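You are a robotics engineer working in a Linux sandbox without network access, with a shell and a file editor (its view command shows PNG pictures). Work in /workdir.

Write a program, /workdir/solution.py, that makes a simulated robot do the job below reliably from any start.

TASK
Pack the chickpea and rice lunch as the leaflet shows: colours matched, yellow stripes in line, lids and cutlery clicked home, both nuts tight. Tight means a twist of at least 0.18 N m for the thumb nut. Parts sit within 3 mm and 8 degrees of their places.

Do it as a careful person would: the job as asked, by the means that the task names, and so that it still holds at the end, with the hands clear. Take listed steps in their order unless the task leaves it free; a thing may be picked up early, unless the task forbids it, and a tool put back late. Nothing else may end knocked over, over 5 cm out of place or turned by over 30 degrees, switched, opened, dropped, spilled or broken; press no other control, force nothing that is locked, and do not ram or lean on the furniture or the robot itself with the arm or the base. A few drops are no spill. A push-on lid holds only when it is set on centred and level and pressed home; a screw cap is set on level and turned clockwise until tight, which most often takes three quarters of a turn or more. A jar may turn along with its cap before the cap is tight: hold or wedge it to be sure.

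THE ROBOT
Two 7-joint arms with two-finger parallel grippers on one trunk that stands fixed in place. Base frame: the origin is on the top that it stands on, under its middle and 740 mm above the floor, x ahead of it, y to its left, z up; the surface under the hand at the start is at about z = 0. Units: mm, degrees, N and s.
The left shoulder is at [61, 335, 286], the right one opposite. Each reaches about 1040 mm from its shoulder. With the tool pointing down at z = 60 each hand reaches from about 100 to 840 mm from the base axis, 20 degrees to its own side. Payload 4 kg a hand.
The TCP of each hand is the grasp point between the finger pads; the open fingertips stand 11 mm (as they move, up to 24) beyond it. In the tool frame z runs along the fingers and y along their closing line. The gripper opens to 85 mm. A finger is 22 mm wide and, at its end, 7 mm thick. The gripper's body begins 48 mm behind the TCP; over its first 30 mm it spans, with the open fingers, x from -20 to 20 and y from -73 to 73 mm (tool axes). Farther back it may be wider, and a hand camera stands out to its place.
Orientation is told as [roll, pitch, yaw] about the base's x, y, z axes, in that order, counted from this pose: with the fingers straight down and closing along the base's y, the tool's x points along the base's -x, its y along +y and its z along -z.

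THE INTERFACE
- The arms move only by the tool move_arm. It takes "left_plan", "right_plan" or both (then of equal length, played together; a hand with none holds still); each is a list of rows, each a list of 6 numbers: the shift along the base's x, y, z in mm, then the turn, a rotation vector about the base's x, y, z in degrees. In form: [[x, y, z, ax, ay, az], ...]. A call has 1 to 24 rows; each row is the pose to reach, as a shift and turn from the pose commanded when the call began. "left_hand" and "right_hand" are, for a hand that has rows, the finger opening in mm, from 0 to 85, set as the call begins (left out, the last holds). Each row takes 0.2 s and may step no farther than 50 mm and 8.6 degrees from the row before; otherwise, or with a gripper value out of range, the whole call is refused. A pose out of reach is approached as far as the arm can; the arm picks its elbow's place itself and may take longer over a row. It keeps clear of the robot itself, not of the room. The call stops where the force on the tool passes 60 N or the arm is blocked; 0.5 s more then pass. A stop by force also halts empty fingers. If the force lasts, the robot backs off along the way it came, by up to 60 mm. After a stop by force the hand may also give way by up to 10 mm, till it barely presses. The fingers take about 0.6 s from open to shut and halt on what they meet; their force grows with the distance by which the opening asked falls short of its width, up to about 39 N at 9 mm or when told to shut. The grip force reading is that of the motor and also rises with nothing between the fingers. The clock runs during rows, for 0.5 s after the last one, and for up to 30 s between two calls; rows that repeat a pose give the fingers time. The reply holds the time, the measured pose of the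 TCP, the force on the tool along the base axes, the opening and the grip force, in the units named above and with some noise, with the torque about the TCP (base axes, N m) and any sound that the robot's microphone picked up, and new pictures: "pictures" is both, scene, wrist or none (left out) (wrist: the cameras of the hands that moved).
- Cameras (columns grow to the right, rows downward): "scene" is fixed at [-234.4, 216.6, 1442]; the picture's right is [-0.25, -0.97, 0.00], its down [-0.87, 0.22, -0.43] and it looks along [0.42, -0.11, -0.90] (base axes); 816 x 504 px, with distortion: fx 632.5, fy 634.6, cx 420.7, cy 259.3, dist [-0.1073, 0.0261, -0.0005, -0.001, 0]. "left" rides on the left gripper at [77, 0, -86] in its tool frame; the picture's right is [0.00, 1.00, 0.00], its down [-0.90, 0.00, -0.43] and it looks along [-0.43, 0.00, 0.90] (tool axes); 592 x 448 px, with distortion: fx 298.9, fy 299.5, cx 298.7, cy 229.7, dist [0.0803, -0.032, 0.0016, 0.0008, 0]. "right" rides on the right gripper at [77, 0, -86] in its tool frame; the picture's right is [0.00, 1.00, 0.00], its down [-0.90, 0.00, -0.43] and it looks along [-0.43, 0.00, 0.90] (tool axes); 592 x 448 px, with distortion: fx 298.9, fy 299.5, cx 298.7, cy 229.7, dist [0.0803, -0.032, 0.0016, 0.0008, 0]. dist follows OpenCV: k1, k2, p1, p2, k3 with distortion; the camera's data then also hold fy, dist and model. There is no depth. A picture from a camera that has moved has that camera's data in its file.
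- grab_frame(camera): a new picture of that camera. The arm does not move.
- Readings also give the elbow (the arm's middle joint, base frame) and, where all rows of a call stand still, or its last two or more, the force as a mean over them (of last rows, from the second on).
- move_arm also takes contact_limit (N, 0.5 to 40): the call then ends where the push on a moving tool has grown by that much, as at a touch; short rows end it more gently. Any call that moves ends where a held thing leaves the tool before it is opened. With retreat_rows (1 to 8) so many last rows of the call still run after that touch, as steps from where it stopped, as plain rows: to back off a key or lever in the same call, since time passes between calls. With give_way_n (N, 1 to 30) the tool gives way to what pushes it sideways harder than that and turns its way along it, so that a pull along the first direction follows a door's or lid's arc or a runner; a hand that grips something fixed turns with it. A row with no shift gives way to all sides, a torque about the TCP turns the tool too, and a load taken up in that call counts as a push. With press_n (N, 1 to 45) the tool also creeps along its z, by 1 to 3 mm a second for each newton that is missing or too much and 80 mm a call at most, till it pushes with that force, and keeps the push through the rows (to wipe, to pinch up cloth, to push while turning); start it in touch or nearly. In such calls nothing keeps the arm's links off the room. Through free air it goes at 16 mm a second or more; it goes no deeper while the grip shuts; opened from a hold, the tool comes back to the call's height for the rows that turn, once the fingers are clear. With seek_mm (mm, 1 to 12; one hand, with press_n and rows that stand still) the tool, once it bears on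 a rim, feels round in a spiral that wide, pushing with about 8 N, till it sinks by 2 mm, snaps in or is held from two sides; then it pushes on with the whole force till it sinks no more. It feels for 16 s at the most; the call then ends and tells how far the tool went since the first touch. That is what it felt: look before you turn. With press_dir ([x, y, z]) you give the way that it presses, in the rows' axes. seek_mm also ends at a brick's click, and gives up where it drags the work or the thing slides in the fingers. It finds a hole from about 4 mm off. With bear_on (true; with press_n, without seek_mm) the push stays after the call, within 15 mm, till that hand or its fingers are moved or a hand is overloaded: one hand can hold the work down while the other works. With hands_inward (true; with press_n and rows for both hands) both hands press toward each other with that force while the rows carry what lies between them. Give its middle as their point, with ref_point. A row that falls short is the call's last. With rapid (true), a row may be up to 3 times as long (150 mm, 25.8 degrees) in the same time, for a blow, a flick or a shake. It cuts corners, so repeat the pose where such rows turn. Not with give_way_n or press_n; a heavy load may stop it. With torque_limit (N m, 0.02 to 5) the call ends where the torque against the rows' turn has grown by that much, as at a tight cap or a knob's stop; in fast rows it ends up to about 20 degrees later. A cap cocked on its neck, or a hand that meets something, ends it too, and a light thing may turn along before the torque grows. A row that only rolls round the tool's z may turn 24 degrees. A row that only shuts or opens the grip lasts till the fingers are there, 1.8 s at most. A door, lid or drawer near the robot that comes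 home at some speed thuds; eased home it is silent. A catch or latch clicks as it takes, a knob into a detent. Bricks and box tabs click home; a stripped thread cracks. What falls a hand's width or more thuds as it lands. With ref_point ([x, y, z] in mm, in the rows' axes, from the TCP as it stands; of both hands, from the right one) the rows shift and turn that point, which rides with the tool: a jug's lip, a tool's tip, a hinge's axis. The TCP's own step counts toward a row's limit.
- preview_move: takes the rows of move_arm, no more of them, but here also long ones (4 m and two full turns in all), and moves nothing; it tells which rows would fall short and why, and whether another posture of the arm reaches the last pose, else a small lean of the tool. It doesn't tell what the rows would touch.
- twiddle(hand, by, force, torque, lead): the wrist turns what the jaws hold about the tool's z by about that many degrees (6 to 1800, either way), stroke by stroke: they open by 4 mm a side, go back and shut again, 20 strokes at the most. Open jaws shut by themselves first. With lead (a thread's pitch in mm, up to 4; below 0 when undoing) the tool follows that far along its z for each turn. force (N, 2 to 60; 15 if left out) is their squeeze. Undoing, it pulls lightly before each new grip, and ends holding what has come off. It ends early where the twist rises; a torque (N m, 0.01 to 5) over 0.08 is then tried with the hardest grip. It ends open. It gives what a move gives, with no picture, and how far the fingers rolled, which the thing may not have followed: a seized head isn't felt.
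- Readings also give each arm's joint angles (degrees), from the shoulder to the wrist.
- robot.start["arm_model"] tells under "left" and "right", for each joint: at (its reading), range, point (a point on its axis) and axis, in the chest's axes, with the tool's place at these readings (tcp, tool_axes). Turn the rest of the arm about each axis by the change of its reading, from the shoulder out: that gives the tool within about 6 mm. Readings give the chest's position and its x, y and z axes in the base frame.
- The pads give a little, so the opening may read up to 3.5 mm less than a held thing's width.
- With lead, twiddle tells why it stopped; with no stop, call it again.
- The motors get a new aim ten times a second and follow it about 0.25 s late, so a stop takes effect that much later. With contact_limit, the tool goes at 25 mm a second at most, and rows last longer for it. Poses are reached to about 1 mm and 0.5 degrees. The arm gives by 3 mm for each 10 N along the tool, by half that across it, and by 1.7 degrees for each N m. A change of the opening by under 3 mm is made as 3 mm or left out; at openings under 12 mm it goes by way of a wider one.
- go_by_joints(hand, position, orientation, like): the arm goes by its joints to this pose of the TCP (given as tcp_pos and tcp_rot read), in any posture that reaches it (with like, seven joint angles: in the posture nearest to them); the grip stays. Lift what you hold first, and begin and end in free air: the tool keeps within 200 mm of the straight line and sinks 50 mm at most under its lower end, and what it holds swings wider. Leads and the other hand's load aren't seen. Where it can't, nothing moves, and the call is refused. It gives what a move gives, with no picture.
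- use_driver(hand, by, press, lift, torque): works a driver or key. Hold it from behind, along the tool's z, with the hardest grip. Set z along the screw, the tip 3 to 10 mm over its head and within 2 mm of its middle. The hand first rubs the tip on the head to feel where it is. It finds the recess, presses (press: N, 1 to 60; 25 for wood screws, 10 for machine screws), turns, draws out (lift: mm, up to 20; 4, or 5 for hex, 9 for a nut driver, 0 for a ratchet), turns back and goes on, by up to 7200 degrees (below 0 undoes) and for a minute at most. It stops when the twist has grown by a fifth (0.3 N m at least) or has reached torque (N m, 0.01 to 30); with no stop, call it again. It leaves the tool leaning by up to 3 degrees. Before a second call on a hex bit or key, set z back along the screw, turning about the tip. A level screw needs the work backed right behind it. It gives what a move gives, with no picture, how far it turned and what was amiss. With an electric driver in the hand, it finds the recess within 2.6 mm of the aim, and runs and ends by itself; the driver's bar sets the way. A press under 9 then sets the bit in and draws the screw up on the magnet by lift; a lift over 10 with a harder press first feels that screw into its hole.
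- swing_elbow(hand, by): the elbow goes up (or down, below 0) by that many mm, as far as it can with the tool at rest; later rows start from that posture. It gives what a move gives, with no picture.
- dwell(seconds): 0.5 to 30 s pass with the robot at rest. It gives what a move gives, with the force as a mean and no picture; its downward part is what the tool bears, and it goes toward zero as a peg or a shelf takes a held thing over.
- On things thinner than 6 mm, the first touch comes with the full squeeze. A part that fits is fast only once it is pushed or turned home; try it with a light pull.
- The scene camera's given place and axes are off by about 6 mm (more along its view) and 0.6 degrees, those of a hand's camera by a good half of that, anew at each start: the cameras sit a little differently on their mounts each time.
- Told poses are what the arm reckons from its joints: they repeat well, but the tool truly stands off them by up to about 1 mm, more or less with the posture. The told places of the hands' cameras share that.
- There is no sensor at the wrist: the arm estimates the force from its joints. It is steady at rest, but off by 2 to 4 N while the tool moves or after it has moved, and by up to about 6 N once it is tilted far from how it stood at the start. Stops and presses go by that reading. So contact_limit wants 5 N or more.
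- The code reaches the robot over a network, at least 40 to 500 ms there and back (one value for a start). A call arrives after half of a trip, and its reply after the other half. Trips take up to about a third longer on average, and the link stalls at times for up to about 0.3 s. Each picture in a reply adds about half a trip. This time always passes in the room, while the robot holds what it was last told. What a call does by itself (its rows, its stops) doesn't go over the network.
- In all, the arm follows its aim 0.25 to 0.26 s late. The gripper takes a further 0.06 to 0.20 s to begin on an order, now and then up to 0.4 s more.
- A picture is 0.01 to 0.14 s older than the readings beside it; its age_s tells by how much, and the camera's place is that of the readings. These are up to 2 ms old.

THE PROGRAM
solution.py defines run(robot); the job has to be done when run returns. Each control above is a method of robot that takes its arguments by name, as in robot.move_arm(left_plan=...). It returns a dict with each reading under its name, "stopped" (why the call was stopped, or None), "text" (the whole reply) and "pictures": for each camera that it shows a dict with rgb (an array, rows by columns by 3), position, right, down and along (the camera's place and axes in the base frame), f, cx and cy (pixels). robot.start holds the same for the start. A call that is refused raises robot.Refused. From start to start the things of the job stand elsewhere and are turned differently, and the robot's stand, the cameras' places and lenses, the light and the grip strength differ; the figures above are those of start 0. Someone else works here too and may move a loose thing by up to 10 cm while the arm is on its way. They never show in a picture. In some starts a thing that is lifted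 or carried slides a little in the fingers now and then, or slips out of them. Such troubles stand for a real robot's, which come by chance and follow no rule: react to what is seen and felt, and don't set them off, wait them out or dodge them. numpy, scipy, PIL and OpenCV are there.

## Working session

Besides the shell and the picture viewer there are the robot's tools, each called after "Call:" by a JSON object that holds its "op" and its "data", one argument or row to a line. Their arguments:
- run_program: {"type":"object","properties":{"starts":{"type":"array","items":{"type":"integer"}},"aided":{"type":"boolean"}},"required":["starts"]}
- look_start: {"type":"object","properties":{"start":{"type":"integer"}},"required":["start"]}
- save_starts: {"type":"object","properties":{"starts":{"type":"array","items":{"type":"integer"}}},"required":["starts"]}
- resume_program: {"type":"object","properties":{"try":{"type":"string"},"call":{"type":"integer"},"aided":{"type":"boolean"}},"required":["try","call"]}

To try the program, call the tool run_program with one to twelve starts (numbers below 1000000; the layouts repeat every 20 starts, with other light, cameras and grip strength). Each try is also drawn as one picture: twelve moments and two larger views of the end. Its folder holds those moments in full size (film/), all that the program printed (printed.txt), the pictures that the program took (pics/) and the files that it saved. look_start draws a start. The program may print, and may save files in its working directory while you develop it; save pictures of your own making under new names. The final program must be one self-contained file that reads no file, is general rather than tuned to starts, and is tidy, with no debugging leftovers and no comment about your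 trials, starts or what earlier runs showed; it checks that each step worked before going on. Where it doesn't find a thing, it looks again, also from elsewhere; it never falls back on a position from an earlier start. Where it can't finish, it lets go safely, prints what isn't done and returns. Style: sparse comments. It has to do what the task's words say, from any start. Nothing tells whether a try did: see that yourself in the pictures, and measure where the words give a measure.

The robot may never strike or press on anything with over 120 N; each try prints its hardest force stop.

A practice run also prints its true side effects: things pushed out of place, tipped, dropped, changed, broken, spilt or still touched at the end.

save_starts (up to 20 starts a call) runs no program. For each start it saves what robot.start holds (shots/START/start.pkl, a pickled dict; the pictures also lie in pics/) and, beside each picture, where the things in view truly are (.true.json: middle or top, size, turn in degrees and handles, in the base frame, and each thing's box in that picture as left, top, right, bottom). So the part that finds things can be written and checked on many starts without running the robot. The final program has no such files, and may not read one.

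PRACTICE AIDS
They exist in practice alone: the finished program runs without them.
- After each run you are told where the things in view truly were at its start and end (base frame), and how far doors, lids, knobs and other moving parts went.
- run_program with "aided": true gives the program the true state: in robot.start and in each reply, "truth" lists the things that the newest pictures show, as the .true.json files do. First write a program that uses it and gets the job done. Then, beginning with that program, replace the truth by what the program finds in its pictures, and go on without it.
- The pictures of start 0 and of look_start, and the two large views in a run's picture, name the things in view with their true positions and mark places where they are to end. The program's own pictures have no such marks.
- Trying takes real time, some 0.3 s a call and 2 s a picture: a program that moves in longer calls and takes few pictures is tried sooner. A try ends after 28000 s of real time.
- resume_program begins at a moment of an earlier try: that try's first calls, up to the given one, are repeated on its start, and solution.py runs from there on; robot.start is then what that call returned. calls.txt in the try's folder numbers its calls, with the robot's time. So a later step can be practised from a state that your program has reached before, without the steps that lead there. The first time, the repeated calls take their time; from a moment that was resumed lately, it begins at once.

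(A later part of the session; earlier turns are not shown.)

```bash
cd /workdir && ls && wc -l src/*.py && cat build.py sm.sh lg.sh && ls runs | tail -20
```

```text
base.py
build.py
cs.py
ex1.py
lg.sh
lib.py
mont.py
mount0.pkl
mount0b.pkl
pics
runs
sfm.py
shape.py
shape2.py
shots
sm.sh
solution.py
src
start0
sv.py
t1.py
t10.py
t2.py
t3.py
t4.py
t5.py
t6.py
t7.py
t8.py
t9.py
tl.py
v
  204 src/arm.py
  159 src/find.py
  198 src/geo.py
   10 src/head.py
  393 src/job.py
  179 src/look.py
   87 src/parts.py
  115 src/plan.py
  238 src/vis.py
   53 src/x_log.py
   59 src/x_mech.py
   15 src/x_nut.py
   13 src/x_survey.py
 1723 total
import sys,os,re
ORDER=['head','geo','parts','vis','find','arm','plan','look','job']
def source(extra=()):
    return '\n\n'.join(open(f'/workdir/src/{n}.py').read() for n in list(ORDER)+list(extra) if os.path.exists(f'/workdir/src/{n}.py'))
if __name__=='__main__':
    s=source(sys.argv[1:])
    if not sys.argv[1:]: s=re.sub(r'(?m)^ *note\(.*\n','',s)
    compile(s,'solution.py','exec')
    open('/workdir/solution.py','w').write(s)
for d in runs/$1_*; do echo "## $d $(tail -1 $d/calls.txt | cut -d' ' -f1-3) $(grep -c '^  view' $d/log.txt) views, $(grep -c RESULT $d/log.txt) results, $(grep -c '^  hop' $d/log.txt) hops, $(grep ^cpu $d/log.txt)"; awk '/^=====/{c=$2" "$3} /TROUBLE|gone|put down|Error|find box|located|thud|crack|passed its|held thing/{print "   ["c"] "$0}' $d/log.txt | cut -c1-170 | head -${2:-14}; done
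d=${2:-$(ls -d runs/* | tail -1)}; sed -n "/$1/,\$p" $d/log.txt | grep -vE "^  view|^box|^load|measure|the force on the tool changed.*\[\]" | sed 's/ M \[.*gap/ gap/; s/ aim.*//; s/stopped in row.*got//' | cut -c1-260; grep "would fall" $d/replies.txt | cut -c1-300
006_start7
006_start8
006_start9
007_start4
008_start4
009_start4
010_start4
011_start4
012_start4
013_start4
014_start4
015_start0
015_start4
016_start0
016_start4
016_start9
017_start21
017_start23
017_start24
017_start25
```

```bash
cd /workdir && cat src/job.py
```

```text
# ---------------------------------------------------------------- the job

STEPS = (('tub',), ('lid',), ('shallow',), ('pot',), ('cap',), ('cover',), ('nut',), ('fork', 'spoon'))
SNAPS = ('lid', 'cap', 'fork', 'spoon')
FIRM, SLIDING = (2, 0.5, 0.05, 0.05, 0.05, 1), (3, 0.5, 3, 0.05, 4, 1)
TIGHT = 0.3
HOPS = [(0, 0)] + [(r * np.cos(a), r * np.sin(a)) for r, count in ((1.2, 6), (2.4, 10))
                   for a in np.arange(count) * 2 * np.pi / count]


class Packer(Looker):
    def __init__(self, robot):
        super().__init__(robot)
        self.failures, self.knocks = [], 0
        self.doubts = []
        self.rod_views = []
        self.box_moved = self.unsure = False
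        self.bias, self.fresh = np.zeros(6), 0.0

    # ---- choosing grips and places

    def cost(self, hand, part, pose, opening):
        """How bad it is to have the hand there; infinite where it would touch or has failed twice."""
        failed = sum(h is hand and p is part and distance(pose, at) < 12 and angle(pose, at) < 12 for h, p, at in self.failures)
        least = min(self.room(raised(pose, up), opening, part) for up in (0, 25, 50))
        return np.inf if least < 1.5 or failed > 1 else 2 * ramp(least, 6, 1.5) + 0.3 * ramp(least, 20, 6) + 1.5 * failed

    def setting(self, hand, part, hold, known=None):
        """The cheapest seat for a part that is held like this."""
        known = {} if known is None else known
        best = (np.inf, None)
        for seat in self.seats(part):
            pose = seat.pose @ inv(hold)
            key = (hand.side, *np.round(pose[:3, :3].ravel(), 2), *np.round(pose[:2, 3]))
            if key not in known:
                known[key] = hand.strain(pose) + 0.5 * hand.strain(raised(pose, 90))
                if part.kind == 'nut' and tilt_of(pose @ DOWN) > 3:
                    known[key] = np.inf
                if known[key] < np.inf:
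                    known[key] += self.cost(hand, part, pose, GRIPS[part.kind][0] + 6)
            best = min(best, (known[key] + angle(pose, hand.aim) / 1500 * (hand.load is part), seat), key=lambda b: b[0])
        return best

    def choose(self, part, hands):
        """The cheapest hand and grip, with the seat that they reach, if any."""
        width = GRIPS[part.kind][0]
        offers = [(cost + hand.strain(part.pose @ grip) + 0.5 * (hand.strain(raised(part.pose @ grip, 60)) == np.inf)
                   + 0.2 * (hand is not self.busy), hand, grip) for hand in hands for cost, grip in grips(part)]
        best, known = (np.inf, None, None, None), {}
        for cost, hand, grip in sorted(offers, key=lambda offer: offer[0]):
            if cost >= best[0]:
                break
            lift = max(0, 1.5 - self.headroom(part.pose @ grip, width))
            grip = raised(grip, lift)
            cost += lift / 3 + self.cost(hand, part, part.pose @ grip, width + 12)
            if cost < best[0]:
                extra, seat = self.setting(hand, part, inv(grip), known)
                best = min(best, (cost + min(extra, 8), hand, grip, seat), key=lambda b: b[0])
        return best

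    def clearing(self, hand):
        """A free spot on the mat where the load can be put down and taken anew."""
        part, chart = hand.load, self.ground.chart
        free = self.ground.mat.copy()
        for other in self.standing():
            free &= ~chart.footprint(other, other.pose)
        space = CELL * cv2.distanceTransform(np.uint8(free), cv2.DIST_L2, 5)
        points = np.vstack([part.skin[::4] * share for share in (1, 0.6, 0.2)])
        offers = []
        for x, y, yaw in product(range(230, 560, 25), range(-300, 600, 25), range(0, 360, 30)):
            place = shift(x, y, MAT) @ turn(z=yaw)
            room, pose = space[chart.cells(apply(place, points))].min(), place @ inv(hand.hold)
            if room > 10:
                again = min(h.strain(levelled(pose) @ DOWN) for h in self.hands)
                offers.append((hand.strain(pose) + min(again, 4) + 2 * ramp(room, 70, 10)
                               + distance(place, self.deep.pose) / 500 + distance(pose, hand.aim) / 1000, place))
        for cost, place in sorted(offers, key=lambda offer: offer[0]):
            if cost + self.cost(hand, part, place @ inv(hand.hold), GRIPS[part.kind][0] + 12) < np.inf:
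                return place
        raise Trouble(f'there is no room to put the {part.name} down')

    @contextmanager
    def attempt(self, hand, part, pose):
        """Counts any trouble against this pose of the hand."""
        try:
            yield
        except Trouble:
            self.failures.append((hand, part, pose))
            raise

    # ---- taking

    def fetch(self, part):
        _, hand, grip, seat = self.choose(part, self.hands)
        if hand is None:
            raise Trouble(f'neither hand can get at the {part.name}')
        note('=====', part.name, _, hand.side, grip, seat is not None)
        with self.attempt(hand, part, part.pose @ grip):
            self.rod_views = []
            if seat and part.colour == 'teal':
                over = tool(*self.deep.pose[:2, 3], ROD_TOP, yaw_of(seat.pose @ grip))
                self.rod_views = [self.travel(hand, self.viewpoint(hand, over, 110, -15), 85, look=True)]
            self.inspect(hand, part, grip)
            _, hand, grip, seat = self.choose(part, [hand])
        if hand:
            with self.attempt(hand, part, part.pose @ grip):
                self.grasp(hand, part, grip)

    def inspect(self, hand, part, grip):
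        """Measures the part from two near views on the way down to it."""
        views = [self.travel(hand, self.viewpoint(hand, part.pose @ grip, 110, 45), 85, look=True)]
        obstacles = self.obstacles(part, part.pose)
        part.pose, support = fit(part, views, part.pose, (8, 8, 1, 1, 1, 8), (8, 4, 2), obstacles)
        if support > 0.3:
            views.append(self.travel(hand, self.viewpoint(hand, part.pose @ grip, 60, -10), look=True))
            part.pose, support = self.measure(part, views, obstacles)
        if support < 0.45:
            part.lose(part.pose)
            raise Trouble(f'the {part.name} is not where it was')

    def grasp(self, hand, part, grip):
        width, pose = GRIPS[part.kind][0], part.pose @ grip
        self.travel(hand, raised(pose, 60), width + 14)
        hand.go(raised(pose, 25))
        stopped = hand.play(paced([hand.aim, pose], 6) + [pose], look=True, contact_limit=8)
        if stopped and distance(hand.pose, pose) > 2:
            part.lose(part.pose)
            raise Trouble(f'the fingers met something at the {part.name}')
        seen, support = fit(part, [hand.view()], part.pose, (2, 2, 0.05, 0.05, 0.05, 2), (5, 3, 1.5), self.obstacles(part, pose))
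        note('before', inv(part.pose) @ seen, support)
        if support < 0.3 or distance(seen, part.pose) > 4:
            part.lose(part.pose)
            raise Trouble(f'the {part.name} is not between the fingers')
        hand.play([hand.aim] * 3, 0, look=True)
        note('grip', part.name, hand.read('finger_gap'), hand.read('grip_force'), hand.read('force'))
        if not max(width / 2, width - 4) < hand.read('finger_gap') < width + 2.5:
            hand.play([hand.aim] * 2, min(width + 14, 85))
            part.lose(part.pose)
            raise Trouble(f'the grip missed the {part.name}')
        off = inv(hand.pose) @ part.pose @ grip
        hand.load, hand.hold = part, twist(off[:3, 3] * (1, 0, 1), rotvec(off) * (0, 1, 0)) @ inv(grip)
        part.lose(part.pose)
        view = hand.view()
        change, self.fresh = hand.fit_load(view, FIRM, (3, 1.5, 1))
        hand.hold = hand.slid(change)
        self.bias, _ = hand.fit_load(view, SLIDING, (3, 1.5, 1))
        note('held', change, self.fresh, self.bias, _)
        self.unsure = part.kind == 'nut' and tilt_of(part.last) > 1
        if hand.feel(raised(hand.aim, 25), 18, 4):
            self.release(hand)
            raise Trouble(f'the {part.name} is caught')

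    def check_hold(self, hand, view):
        """Follows a load that has slid in the fingers; tells whether it is still held well enough."""
        firm, support = hand.fit_load(view, FIRM, (6, 3, 1.5, 1))
        free, free_support = hand.fit_load(view, SLIDING, (8, 4, 2, 1, 1))
        note('hold', firm, support, free - self.bias, free_support)
        slid = support < self.fresh - 0.15 and free_support > support + 0.1
        hand.hold = hand.slid(free - self.bias if slid else firm)
        view.load = [(solid, view.tool @ hand.hold) for solid in hand.load.solids]
        self.unsure |= slid or support < 0.3
        return not self.unsure

    # ---- setting

    def release(self, hand):
        part, hand.load = hand.load, None
        part.pose = hand.pose @ hand.hold
        hand.play([hand.aim] * 2, GRIPS[part.kind][0] + 7)
        hand.go(raised(hand.aim, 30), step=15)

    def put_down(self, hand):
        part = hand.load
        pose = self.clearing(hand) @ inv(hand.hold)
        note('put down', part.name, pose)
        with self.attempt(hand, part, pose):
            self.travel(hand, raised(pose, 60))
            hand.go(raised(pose, 15), step=20)
            hand.feel(raised(pose, -12), 6)
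        self.release(hand)
        part.pose = levelled(part.pose, MAT)

    def outlook(self, hand, seat):
        """A pose over the seat from which the camera sees it past the load."""
        view, offers = copy.copy(hand.seen), []
        for x, y in ((0, 0), (-35, 0), (-60, 0), (15, 30), (15, -30), (15, 70), (15, -70)):
            with suppress(Trouble):
                view.tool = self.viewpoint(hand, seat.pose @ inv(hand.hold) @ shift(x, y), seat.entry + 20)
                view.load = [(solid, view.tool @ hand.hold) for solid in hand.load.solids]
                near = apply(seat.host.pose, seat.guide.skin)
                near = near[np.linalg.norm(near - seat.pose[:3, 3], axis=1) < hand.load.radius + 30]
                merit = np.sqrt(np.mean(view.within(view.project(near)) & ~view.hidden(near, ())))
                merit += np.sqrt(shown(view, self.deep, self.deep.pose, ())) - np.hypot(x, y) / 400
                offers.append((merit, view.tool))
        if not offers:
            raise Trouble('there is no room over the box')
        return max(offers, key=lambda offer: offer[0])[1]

    def deliver(self, hand):
        part = hand.load
        seat = self.setting(hand, part, hand.hold)[1]
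        if seat is None or self.box_moved or self.unsure:
            return self.put_down(hand)
        with self.attempt(hand, part, seat.pose @ inv(hand.hold)):
            views = [self.travel(hand, self.outlook(hand, seat), look=True)]
            if not self.check_hold(hand, views[0]) or self.setting(hand, part, hand.hold)[1] is None:
                return self.put_down(hand)
            self.box_moved = not self.measure_box(views)
            if self.box_moved:
                raise Trouble('the box is not where it was')
            views.append(self.travel(hand, raised(seat.pose, seat.entry + 8) @ inv(hand.hold), look=True))
            if not self.check_hold(hand, views[1]):
                return self.put_down(hand)
            self.measure_box(views)
            self.measure_seat(self.rod_views + views, seat)
            self.lower(hand, seat)
        if part.kind == 'nut':
            return self.run_down(hand, seat)
        if part.kind in SNAPS:
            self.press(hand, seat)
        self.release(hand)
        self.check_seat(hand, part, seat)

    def lower(self, hand, seat):
        """Lets the load down into its seat, and feels round for the way in where it stands on an edge."""
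        kind = hand.load.kind
        rest = {'lid': 4.5, 'cap': 4.5, 'fork': 6, 'spoon': 6, 'nut': 10.5}.get(kind, 3)

        def height():
            return (inv(seat.pose) @ hand.pose @ hand.hold)[2, 3]

        for x, y in HOPS:
            goal = shift(x, y) @ seat.pose @ inv(hand.hold)
            above = raised(goal, seat.entry + 2.5)
            hand.follow([hand.aim, raised(hand.aim, max(0, above[2, 3] - hand.aim[2, 3])), above], step=8)
            if not hand.feel(raised(goal, max(seat.entry - 5, 0)), 6, 1) and seat.entry > 20:
                hand.feel(raised(goal, 5), 8, 4)
            note('  hop', x, y, inv(seat.pose) @ hand.pose @ hand.hold, hand.read('force'))
            if height() < seat.entry - 2.5 and not hand.heard:
                hand.feel(raised(goal, -8), 7, 1.5)
                note('  down', inv(seat.pose) @ hand.pose @ hand.hold, hand.read('force'))
            if height() < rest or hand.heard:
                return
        hand.go(raised(hand.aim, seat.entry + 10 - height()), step=8)
        raise Trouble(f'the {hand.load.name} does not go into its place')

    def press(self, hand, seat):
        """Presses the load home, harder each time, until it is heard to snap."""
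        for force in (14, 24, 34):
            if hand.heard:
                break
            hand.feel(raised(hand.aim, -force - 6), force)
            note('  press', force, inv(seat.pose) @ hand.pose @ hand.hold, hand.heard)
        if not hand.heard:
            self.doubts.append(f'the {hand.load.name} was not heard to click home')

    def check_seat(self, hand, part, seat):
        """Counts the part as packed once a picture shows it in its place."""
        part.pose = seat.pose
        over = tool(*seat.pose[:3, 3], yaw_of(hand.aim))
        for up, back in ((100, 0), (140, 40)):
            view = self.travel(hand, self.viewpoint(hand, over, up, back), 85, look=True)
            self.packed.append(part)
            self.measure_box([view])
            self.packed.pop()
            pose, support = fit(part, [view], seat.pose, SEATED, (3, 1.5, 1), self.obstacles(part, seat.pose))
            note('RESULT', part.name, inv(seat.pose) @ pose, support)
            if support > 0.4 and distance(pose, seat.pose) < 3:
                part.pose = pose
                self.packed.append(part)
                return
        part.lose(seat.pose)
        raise Trouble(f'the {part.name} is not seen in its place')

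    # ---- the nuts

    def upright(self, hand, nut, roll):
        """The hand over a rod, with its fingertips just above the cover's ear."""
        x, y = nut.pose[:2, 3]
        z = MAT + DEEP + SHALLOW + EAR + 5 + fingertip(GRIPS['nut'][0])
        return tool(x, y, z, hand.polar(tool(x, y, z, 0))[1] + roll)

    def roll_to(self, hand, nut, roll):
        hand.roll(hand.polar(hand.aim)[3] - roll)
        hand.go(self.upright(hand, nut, roll), step=5)

    def run_down(self, hand, seat):
        """Spins a nut most of the way down. Tightened alone, it would lever the cover off the other rod."""
        nut, width = hand.load, GRIPS['nut'][0]
        hand.load, nut.pose = None, shift(*(hand.pose @ hand.hold)[:2, 3], seat.pose[2, 3] + 6)
        hand.roll(hand.polar(hand.aim)[3] - 50, torque_limit=0.3)
        for _ in range(5):
            hand.play([hand.aim], width + 9)
            self.roll_to(hand, nut, 320)
            hand.play([hand.aim], 0)
            note('  stroke', hand.read('finger_gap'), hand.read('force'), hand.read('moment'), hand.pose, hand.read('joint angles'))
            if abs(hand.read('finger_gap') - width) > 3:
                hand.play([hand.aim], width + 14)
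                nut.lose(nut.pose)
                raise Trouble('the nut has come off its rod')
            stopped = hand.roll(280, torque_limit=0.35)
            note('    turned', hand.read('force'), hand.read('moment'), hand.pose)
            if stopped:
                break
        hand.play([hand.aim], width + 12)
        self.packed.append(nut)
        hand.go(raised(hand.aim, 40), step=15)

    def tighten(self, nut):
        """Twists a nut tight; tells how far it turned until then."""
        width = GRIPS['nut'][0]
        hand = min(self.hands, key=lambda h: h.strain(self.upright(h, nut, 180)) + 0.3 * (h is not self.busy))
        view = self.travel(hand, self.viewpoint(hand, self.upright(hand, nut, 180), 55, 10), 85, look=True)
        self.box_moved = not self.measure_box([view])
        ear = self.deep.pose @ shift(np.sign(apply(inv(self.deep.pose), nut.pose[:3, 3])[0]) * ROD)
        guess = shift(*ear[:2, 3], nut.pose[2, 3])
        nut.pose, support = fit(nut, [view], guess, (0.7, 0.7, 3, 0.01, 0.01, 0.01), (4, 2, 1))
        note('nut', guess, nut.pose, support)
        if self.box_moved or support < 0.35:
            nut.pose = guess
            raise Trouble('the nut is not seen on its rod')
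        pose = self.upright(hand, nut, 180)
        hand.go(raised(pose, 25), width + 14)
        if hand.play(paced([hand.aim, pose], 6), contact_limit=8):
            raise Trouble('the fingers met something at the nut')
        turned = 0.0
        for _ in range(9):
            hand.take(self.robot.twiddle(hand=hand.side, by=400, torque=TIGHT, lead=1.0), moved=True)
            note([k for k in hand.reply if not k.startswith(('left', 'right'))]); turned += hand.reply.get('fingers rolled', 0)
            note('  twiddle', hand.reply.get('fingers rolled'), hand.reply['stopped'], hand.pose, hand.read('joint angles'), hand.read('moment'))
            stopped = hand.reply['stopped']
            if stopped:
                break
            self.roll_to(hand, nut, 180)
        hand.play([hand.aim], width + 14)
        hand.go(raised(hand.aim, 40), step=15)
        if 'torque asked' not in (stopped or ''):
            raise Trouble('the nut did not get tight')
        return turned

    # ---- the steps

    def install(self, part):
        for _ in range(16):
            try:
                if self.busy.load:
                    self.deliver(self.busy)
                elif self.box_moved:
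                    self.find_box()
                    self.box_moved = False
                elif part.pose is None:
                    self.locate(part)
                else:
                    self.fetch(part)
            except (Trouble, self.robot.Refused) as trouble:
                print(f'{trouble}; trying again')
                note('TROUBLE', trouble)
                self.knocks += isinstance(trouble, Blocked)
                if self.knocks > 2:
                    break
            if part in self.packed:
                return
        raise Trouble(f'the {part.name} could not be packed')

    def pack(self):
        self.take_stock()
        for kinds in STEPS:
            while parts := [p for p in self.loose() if p.kind in kinds]:
                self.install(min(parts, key=lambda p: np.inf if p.pose is None else self.choose(p, self.hands)[0]))
            if kinds == ('nut',):
                for nut in self.packed[-1], self.packed[-2], self.packed[-1]:
                    note('===== tighten', self.tighten(nut))

    def finish(self):
        """Puts down what is still held and takes the hand away."""
        hand = self.busy
        if hand and hand.load:
            with suppress(Trouble, self.robot.Refused):
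                self.put_down(hand)
        if hand:
            with suppress(Trouble, self.robot.Refused):
                self.travel(hand, hand.park)


def run(robot):
    packer = Packer(robot)
    try:
        packer.pack()
    except (Trouble, robot.Refused) as trouble:
        print(f'Giving up: {trouble}.')
    packer.finish()
    undone = [f'the {part.name} is not packed' for part in packer.loose()] + packer.doubts
    print('Not done: ' + '; '.join(undone) + '.' if undone else 'The lunch is packed.')
```

```bash
cd /workdir && cat src/arm.py src/x_nut.py src/x_log.py
```

```text
# ---------------------------------------------------------------- the arms

DOWN = np.diag([-1.0, 1, -1, 1])
WRIST, NEAR, FAR = 310.0, 260.0, 712.0


class Trouble(Exception):
    """A step did not go as planned."""


class Blocked(Trouble):
    """An arm met something on its way."""


def tool(x, y, z, yaw, pitch=0.0):
    return shift(x, y, z) @ turn(z=yaw) @ turn(y=pitch) @ DOWN


def raised(pose, by):
    return shift(z=by) @ pose


def between(A, B, share):
    step = twist(degrees=share * rotvec(B @ inv(A))) @ A
    step[:3, 3] = A[:3, 3] + share * (B[:3, 3] - A[:3, 3])
    return step


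def paced(poses, step=42.0, swing=7.5):
    """Rows along a path that start and end softly."""
    cost = np.cumsum([0] + [max(distance(A, B) / step, angle(A, B) / swing, 1e-6) for A, B in zip(poses, poses[1:])])
    count = int(np.ceil(1.4 * cost[-1]))
    time = np.arange(1, count + 1) / count
    places = np.interp(cost[-1] * (time - 0.4 * np.sin(2 * np.pi * time) / (2 * np.pi)), cost, np.arange(len(poses)))
    starts = np.minimum(places.astype(int), len(poses) - 2)
    return [between(poses[k], poses[k + 1], p - k) for k, p in zip(starts, places)]


class Hand:
    """One arm: the pose last commanded, its camera's mount and what it holds."""

    def __init__(self, robot, side):
        self.robot, self.side = robot, side
        self.sign = 1 if side == 'left' else -1
        self.shoulder = np.array([61, 335 * self.sign, 286.0])
        parks = [tool(x, y * self.sign, 380, 180 + 60 * self.sign) for x, y in ((90, 790), (420, 640))]
        eye = robot.start['pictures']['scene']['position']
        self.park = parks[int(np.linalg.norm(raised(parks[0], 150)[:3, 3] - eye) < 330)]
        self.mount = np.zeros(6)
        self.mat = np.array([0.18, 0.32, 4.8])
        self.load = self.hold = self.seen = None
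        self.heard = False
        self.take(robot.start, moved=True)

    def take(self, reply, moved=False):
        self.reply = reply
        self.pose = shift(*self.read('tcp_pos'))
        self.pose[:3, :3] = Rotation.from_euler('xyz', self.read('tcp_rot'), degrees=True).as_matrix() @ DOWN[:3, :3]
        if moved:
            self.aim = self.pose

    def read(self, name):
        return self.reply[f'{self.side}_{name}']

    def polar(self, pose):
        """The wrist's distance and bearing from the shoulder, the TCP's height, the hand's roll and its lean."""
        out = apply(pose, (0, 0, -WRIST)) - self.shoulder
        bearing, yaw = np.degrees(np.arctan2(out[1], out[0])), yaw_of(pose)
        return np.r_[np.hypot(*out[:2]), bearing, pose[2, 3], (yaw - bearing) % 360, rotvec(turn(z=-yaw) @ pose @ DOWN)]

    def from_polar(self, polar):
        """The pose with these figures, drawn into reach."""
        radius, bearing, z, roll = polar[:4]
        pose = turn(z=bearing + roll) @ twist(degrees=polar[4:]) @ DOWN
        back = -WRIST * pose[:3, 2]
        rise = z + back[2] - self.shoulder[2]
        radius = np.clip(radius, np.sqrt(max(NEAR ** 2 - rise ** 2, 170 ** 2)), np.sqrt(FAR ** 2 - rise ** 2))
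        pose[:2, 3] = self.shoulder[:2] + radius * np.array([np.cos(np.radians(bearing)), np.sin(np.radians(bearing))]) - back[:2]
        pose[2, 3] = z
        return pose

    def strain(self, pose):
        """How awkward a pose is for the arm; infinite out of its reach."""
        span = np.linalg.norm(apply(pose, (0, 0, -WRIST)) - self.shoulder)
        roll = abs(self.polar(pose)[3] - 180)
        if not NEAR <= span <= FAR or roll > 160:
            return np.inf
        return 2 * ramp(span, 370, NEAR) ** 2 + ramp(span, 660, FAR) + 2 * ramp(roll, 120, 160) ** 2

    def route(self, goal, clear):
        """Round the shoulder to the goal, no higher than it takes for each pose to be clear."""
        a, b = self.polar(self.aim), self.polar(goal)
        count = int(np.ceil(np.max(np.abs(b - a) / (20, 2.5, np.inf, 8, 4, 4, 4)) + 1e-6))
        line = np.linspace(a, b, count + 1)
        for polar in line:
            polar[2] = min(a[2], b[2])
            while polar[2] < 370 and not clear(self.from_polar(polar)):
                polar[2] += 12
        z = np.maximum(line[:, 2], np.r_[a[2], np.zeros(count - 1), b[2]])
        steps = np.abs(np.arange(count + 1)[:, None] - np.arange(count + 1))
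        z = (z - 25 * np.maximum(steps - 1, 0)).max(1)
        line[:, 2] = np.minimum(np.maximum.accumulate(z), np.maximum.accumulate(z[::-1])[::-1])
        if count == 1 and all(clear(pose) for pose in (self.aim, goal)):
            return [self.aim, goal]
        return [self.aim, *(self.from_polar(polar) for polar in line), goal]

    def reaches(self, path):
        picks = np.unique(np.linspace(1, len(path) - 1, 24).round().astype(int))
        return 'short' not in self.robot.preview_move(**{f'{self.side}_plan': self.rows([path[k] for k in picks])})['text']

    def raise_elbow(self):
        """Swings the elbow back up if it has strayed to a side."""
        line = apply(self.pose, (0, 0, -WRIST)) - self.shoulder
        line /= np.linalg.norm(line)
        out = self.read('elbow') - self.shoulder
        out -= (out @ line) * line
        sag = np.linalg.norm(out) * np.hypot(*line[:2]) - out[2]
        if sag > 0.12 * np.linalg.norm(out):
            self.take(self.robot.swing_elbow(hand=self.side, by=float(max(sag, 10))))

    def rows(self, poses):
        rows, last = [], np.zeros(3)
        for pose in poses:
            spin = rotvec(pose @ inv(self.aim))
            last = min((spin, spin * (1 - 360 / (np.linalg.norm(spin) + 1e-9)) if spin.any() else spin),
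                       key=lambda s: np.linalg.norm(s - last))
            rows.append([float(v) for v in np.r_[pose[:3, 3] - self.aim[:3, 3], last]])
        return rows

    def play(self, poses, opening=None, look=False, **options):
        """Runs through the poses; tells why the arm stopped early, if it did."""
        if opening is not None:
            options[f'{self.side}_hand'] = float(np.clip(opening, 0, 85))
        self.heard = False
        for k in range(0, len(poses), 24):
            if look and k + 24 >= len(poses):
                options['pictures'] = 'wrist'
            line = [self.aim] + poses[k:k + 24]
            self.take(self.robot.move_arm(**{f'{self.side}_plan': self.rows(line[1:])}, **options))
            self.aim = line[-1]
            self.heard |= 'snap' in self.reply['text'] or 'click' in self.reply['text']
            if self.load and self.read('finger_gap') < GRIPS[self.load.kind][0] / 2:
                part, self.load, self.aim = self.load, None, self.pose
                part.lose(self.pose @ self.hold)
                raise Trouble(f'the {part.name} slipped out of the fingers')
            if self.reply['stopped']:
                line = [between(A, B, share) for A, B in zip(line, line[1:]) for share in np.linspace(0, 1, 21)]
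                self.aim = min(line, key=lambda p: distance(p, self.pose))
                return self.reply['stopped']
        return None

    def follow(self, path, opening=None, look=False, step=42.0):
        """Moves through free air."""
        poses = paced(path, step)
        stopped = self.play(poses + poses[-1:] * (2 * look), opening, look)
        if stopped or distance(self.pose, self.aim) > 7 or angle(self.pose, self.aim) > 3:
            self.aim = self.pose
            raise Blocked(f'the {self.side} arm did not get through')
        if look:
            self.aim = between(self.aim, self.pose, 0.5 if distance(self.aim, self.pose) < 1.5 else 0.9)
            return self.view()

    def go(self, goal, opening=None, look=False, step=42.0):
        return self.follow([self.aim, goal], opening, look, step)

    def feel(self, goal, limit, step=2.0):
        """Goes straight towards the goal until the push grows by the limit; tells whether it did."""
        count = int(np.ceil(distance(self.aim, goal) / step + 0.01))
        return bool(self.play([between(self.aim, goal, (k + 1) / count) for k in range(count)], contact_limit=limit))

    def roll(self, degrees, step=22.0, **options):
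        """Rolls the hand about its own axis, clockwise as seen from above."""
        count = int(abs(degrees) / step) + 1
        stopped = self.play([self.aim @ turn(z=degrees * (k + 1) / count) for k in range(count)], **options)
        if stopped:
            self.aim = self.pose
        return stopped

    def slid(self, change):
        """The hold after the load has shifted and turned between the pads."""
        pads = shift(z=fingertip(GRIPS[self.load.kind][0]) - 8)
        return pads @ twist(change[:3], change[3:]) @ inv(pads) @ self.hold

    def fit_load(self, view, spread, stages):
        camera = inv(view.pose) @ view.tool
        return align(lambda x: [Sighting(view, self.load, view.tool @ self.slid(x))],
                     lambda x: [camera @ self.slid(x)], spread, stages)[:2]

    def view(self):
        self.seen = View(self.reply['pictures'][self.side], self.pose[:3, 3], self.read('finger_gap'), self.mount, self.mat)
        self.mat = self.seen.mat
        return self.seen

    def unwind(self):
        """Takes up the posture with the elbow high and every joint far from its limits."""
        if self.aim[2, 3] < 360:
            polar = self.polar(self.aim)
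            polar[2] = 370
            self.play(paced([self.aim, self.from_polar(polar)]))
        pose = tool(330, 335 * self.sign + 70, 350, 90 * self.sign)
        self.take(self.robot.go_by_joints(hand=self.side, position=[float(v) for v in pose[:3, 3]],
                                          orientation=[0, 0, 90 * self.sign],
                                          like=[-14, 0, 0, 100, 0, 80, 90 + 14 * self.sign]))
        self.aim = pose
_tighten = Packer.tighten
_N = [0]
def _t(self, nut):
    r = _tighten(self, nut); _N[0] += 1
    if _N[0] == 3:
        hand = self.busy
        hand.roll(hand.polar(hand.aim)[3] - 200); pose = self.upright(hand, nut, 200)
        hand.go(raised(pose, 25)); hand.play(paced([hand.aim, pose], 6), contact_limit=8)
        hand.roll(10); note('free', hand.read('moment')); hand.play([hand.aim], 0); note('shut', hand.read('moment'), hand.read('finger_gap'))
        for k in range(12):
            hand.roll(0.5 if k < 4 else 2); note('  step', k, yaw_of(hand.aim), yaw_of(hand.pose), hand.read('moment'), hand.read('force'), hand.read('finger_gap'))
        hand.play([hand.aim], 41); hand.go(raised(hand.aim, 40))
        self.measure_box([self.travel(hand, self.viewpoint(hand, self.upright(hand, nut, 180), 90, 10), 85, look=True)])
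    return r
Packer.tighten = _t
import pickle, re, traceback
_LOG = open('log.txt', 'w'); _VIEWS = []
def _f(w):
    if isinstance(w, np.ndarray) and w.shape == (4, 4):
        r = rotvec(w @ DOWN if w[2, 2] < 0 else w)
        return '[%.1f %.1f %.1f y%.1f t%.1f]' % (*w[:3, 3], yaw_of(w), min(tilt_of(w), 180 - tilt_of(w)))
    if isinstance(w, np.ndarray): return '(' + ' '.join('%.2f' % v for v in w.ravel()) + ')'
    if isinstance(w, (float, np.floating)): return '%.2f' % w
    return str(w)
def note(*words):
    print(' '.join(_f(w) for w in words), file=_LOG, flush=True)
class Spy:
    def __init__(s, robot): s.r = robot; s.start = robot.start; s.Refused = robot.Refused; s.n = 0; s.calls = open('replies.txt', 'w')
    def __getattr__(s, name):
        f = getattr(s.r, name)
        def call(**k):
            s.n += 1; r = f(**k)
            o = {a: b for a, b in k.items() if not a.endswith('_plan')}
            print(s.n, name, o, '=>', r.get('text'), file=s.calls, flush=True)
            m = re.findall(r'(?im)^.*(?:sound|heard|click|thud|crack).*$', r.get('text', ''))
            if (r.get('stopped') and 'as much as was asked' not in r['stopped']) or m: note('  call', s.n, name, str(r.get('stopped'))[:110], [x[-120:] for x in m])
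            s.last = r
            return r
        return call
_view = Hand.view
def _logged_view(self):
    v = _view(self)
    ok, jpg = cv2.imencode('.png', self.reply['pictures'][self.side]['rgb'])
    pic = dict(self.reply['pictures'][self.side], rgb=jpg)
    _VIEWS.append(dict(side=self.side, pic=pic, tcp=self.pose[:3, 3].copy(), gap=self.read('finger_gap'), mount=self.mount.copy(), mat=v.mat, call=self.robot.n,
                       load=self.load and self.load.name, hold=self.hold, parts=[(p.name, p.pose, p in _JOB[0].packed) for p in _JOB[0].parts] if _JOB else None))
    note('  view', len(_VIEWS) - 1, 'call', self.robot.n, self.side, self.pose, self.pose[:3, 3] - self.aim[:3, 3], [round(j) for j in self.read('joint angles')])
    return v
Hand.view = _logged_view
_JOB = []
def _finish():
    pickle.dump(_VIEWS, open('views.pkl', 'wb'))
_run = run
_Packer = Packer
class Packer(_Packer):
    def __init__(s, robot):
        super().__init__(robot); _JOB.append(s)
def print(*a, **k):
    import builtins
    if 'file' in k: builtins.print(*a, **k)
    elif 'trying again' not in a[0]: builtins.print(str(a[0])[:150])
def run(robot):
    import time; t0 = time.process_time()
    try: _run(Spy(robot))
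    except Exception:
        note(traceback.format_exc()); print('CRASH', traceback.format_exc()[-300:])
    note('cpu', time.process_time() - t0)
    _finish()
```

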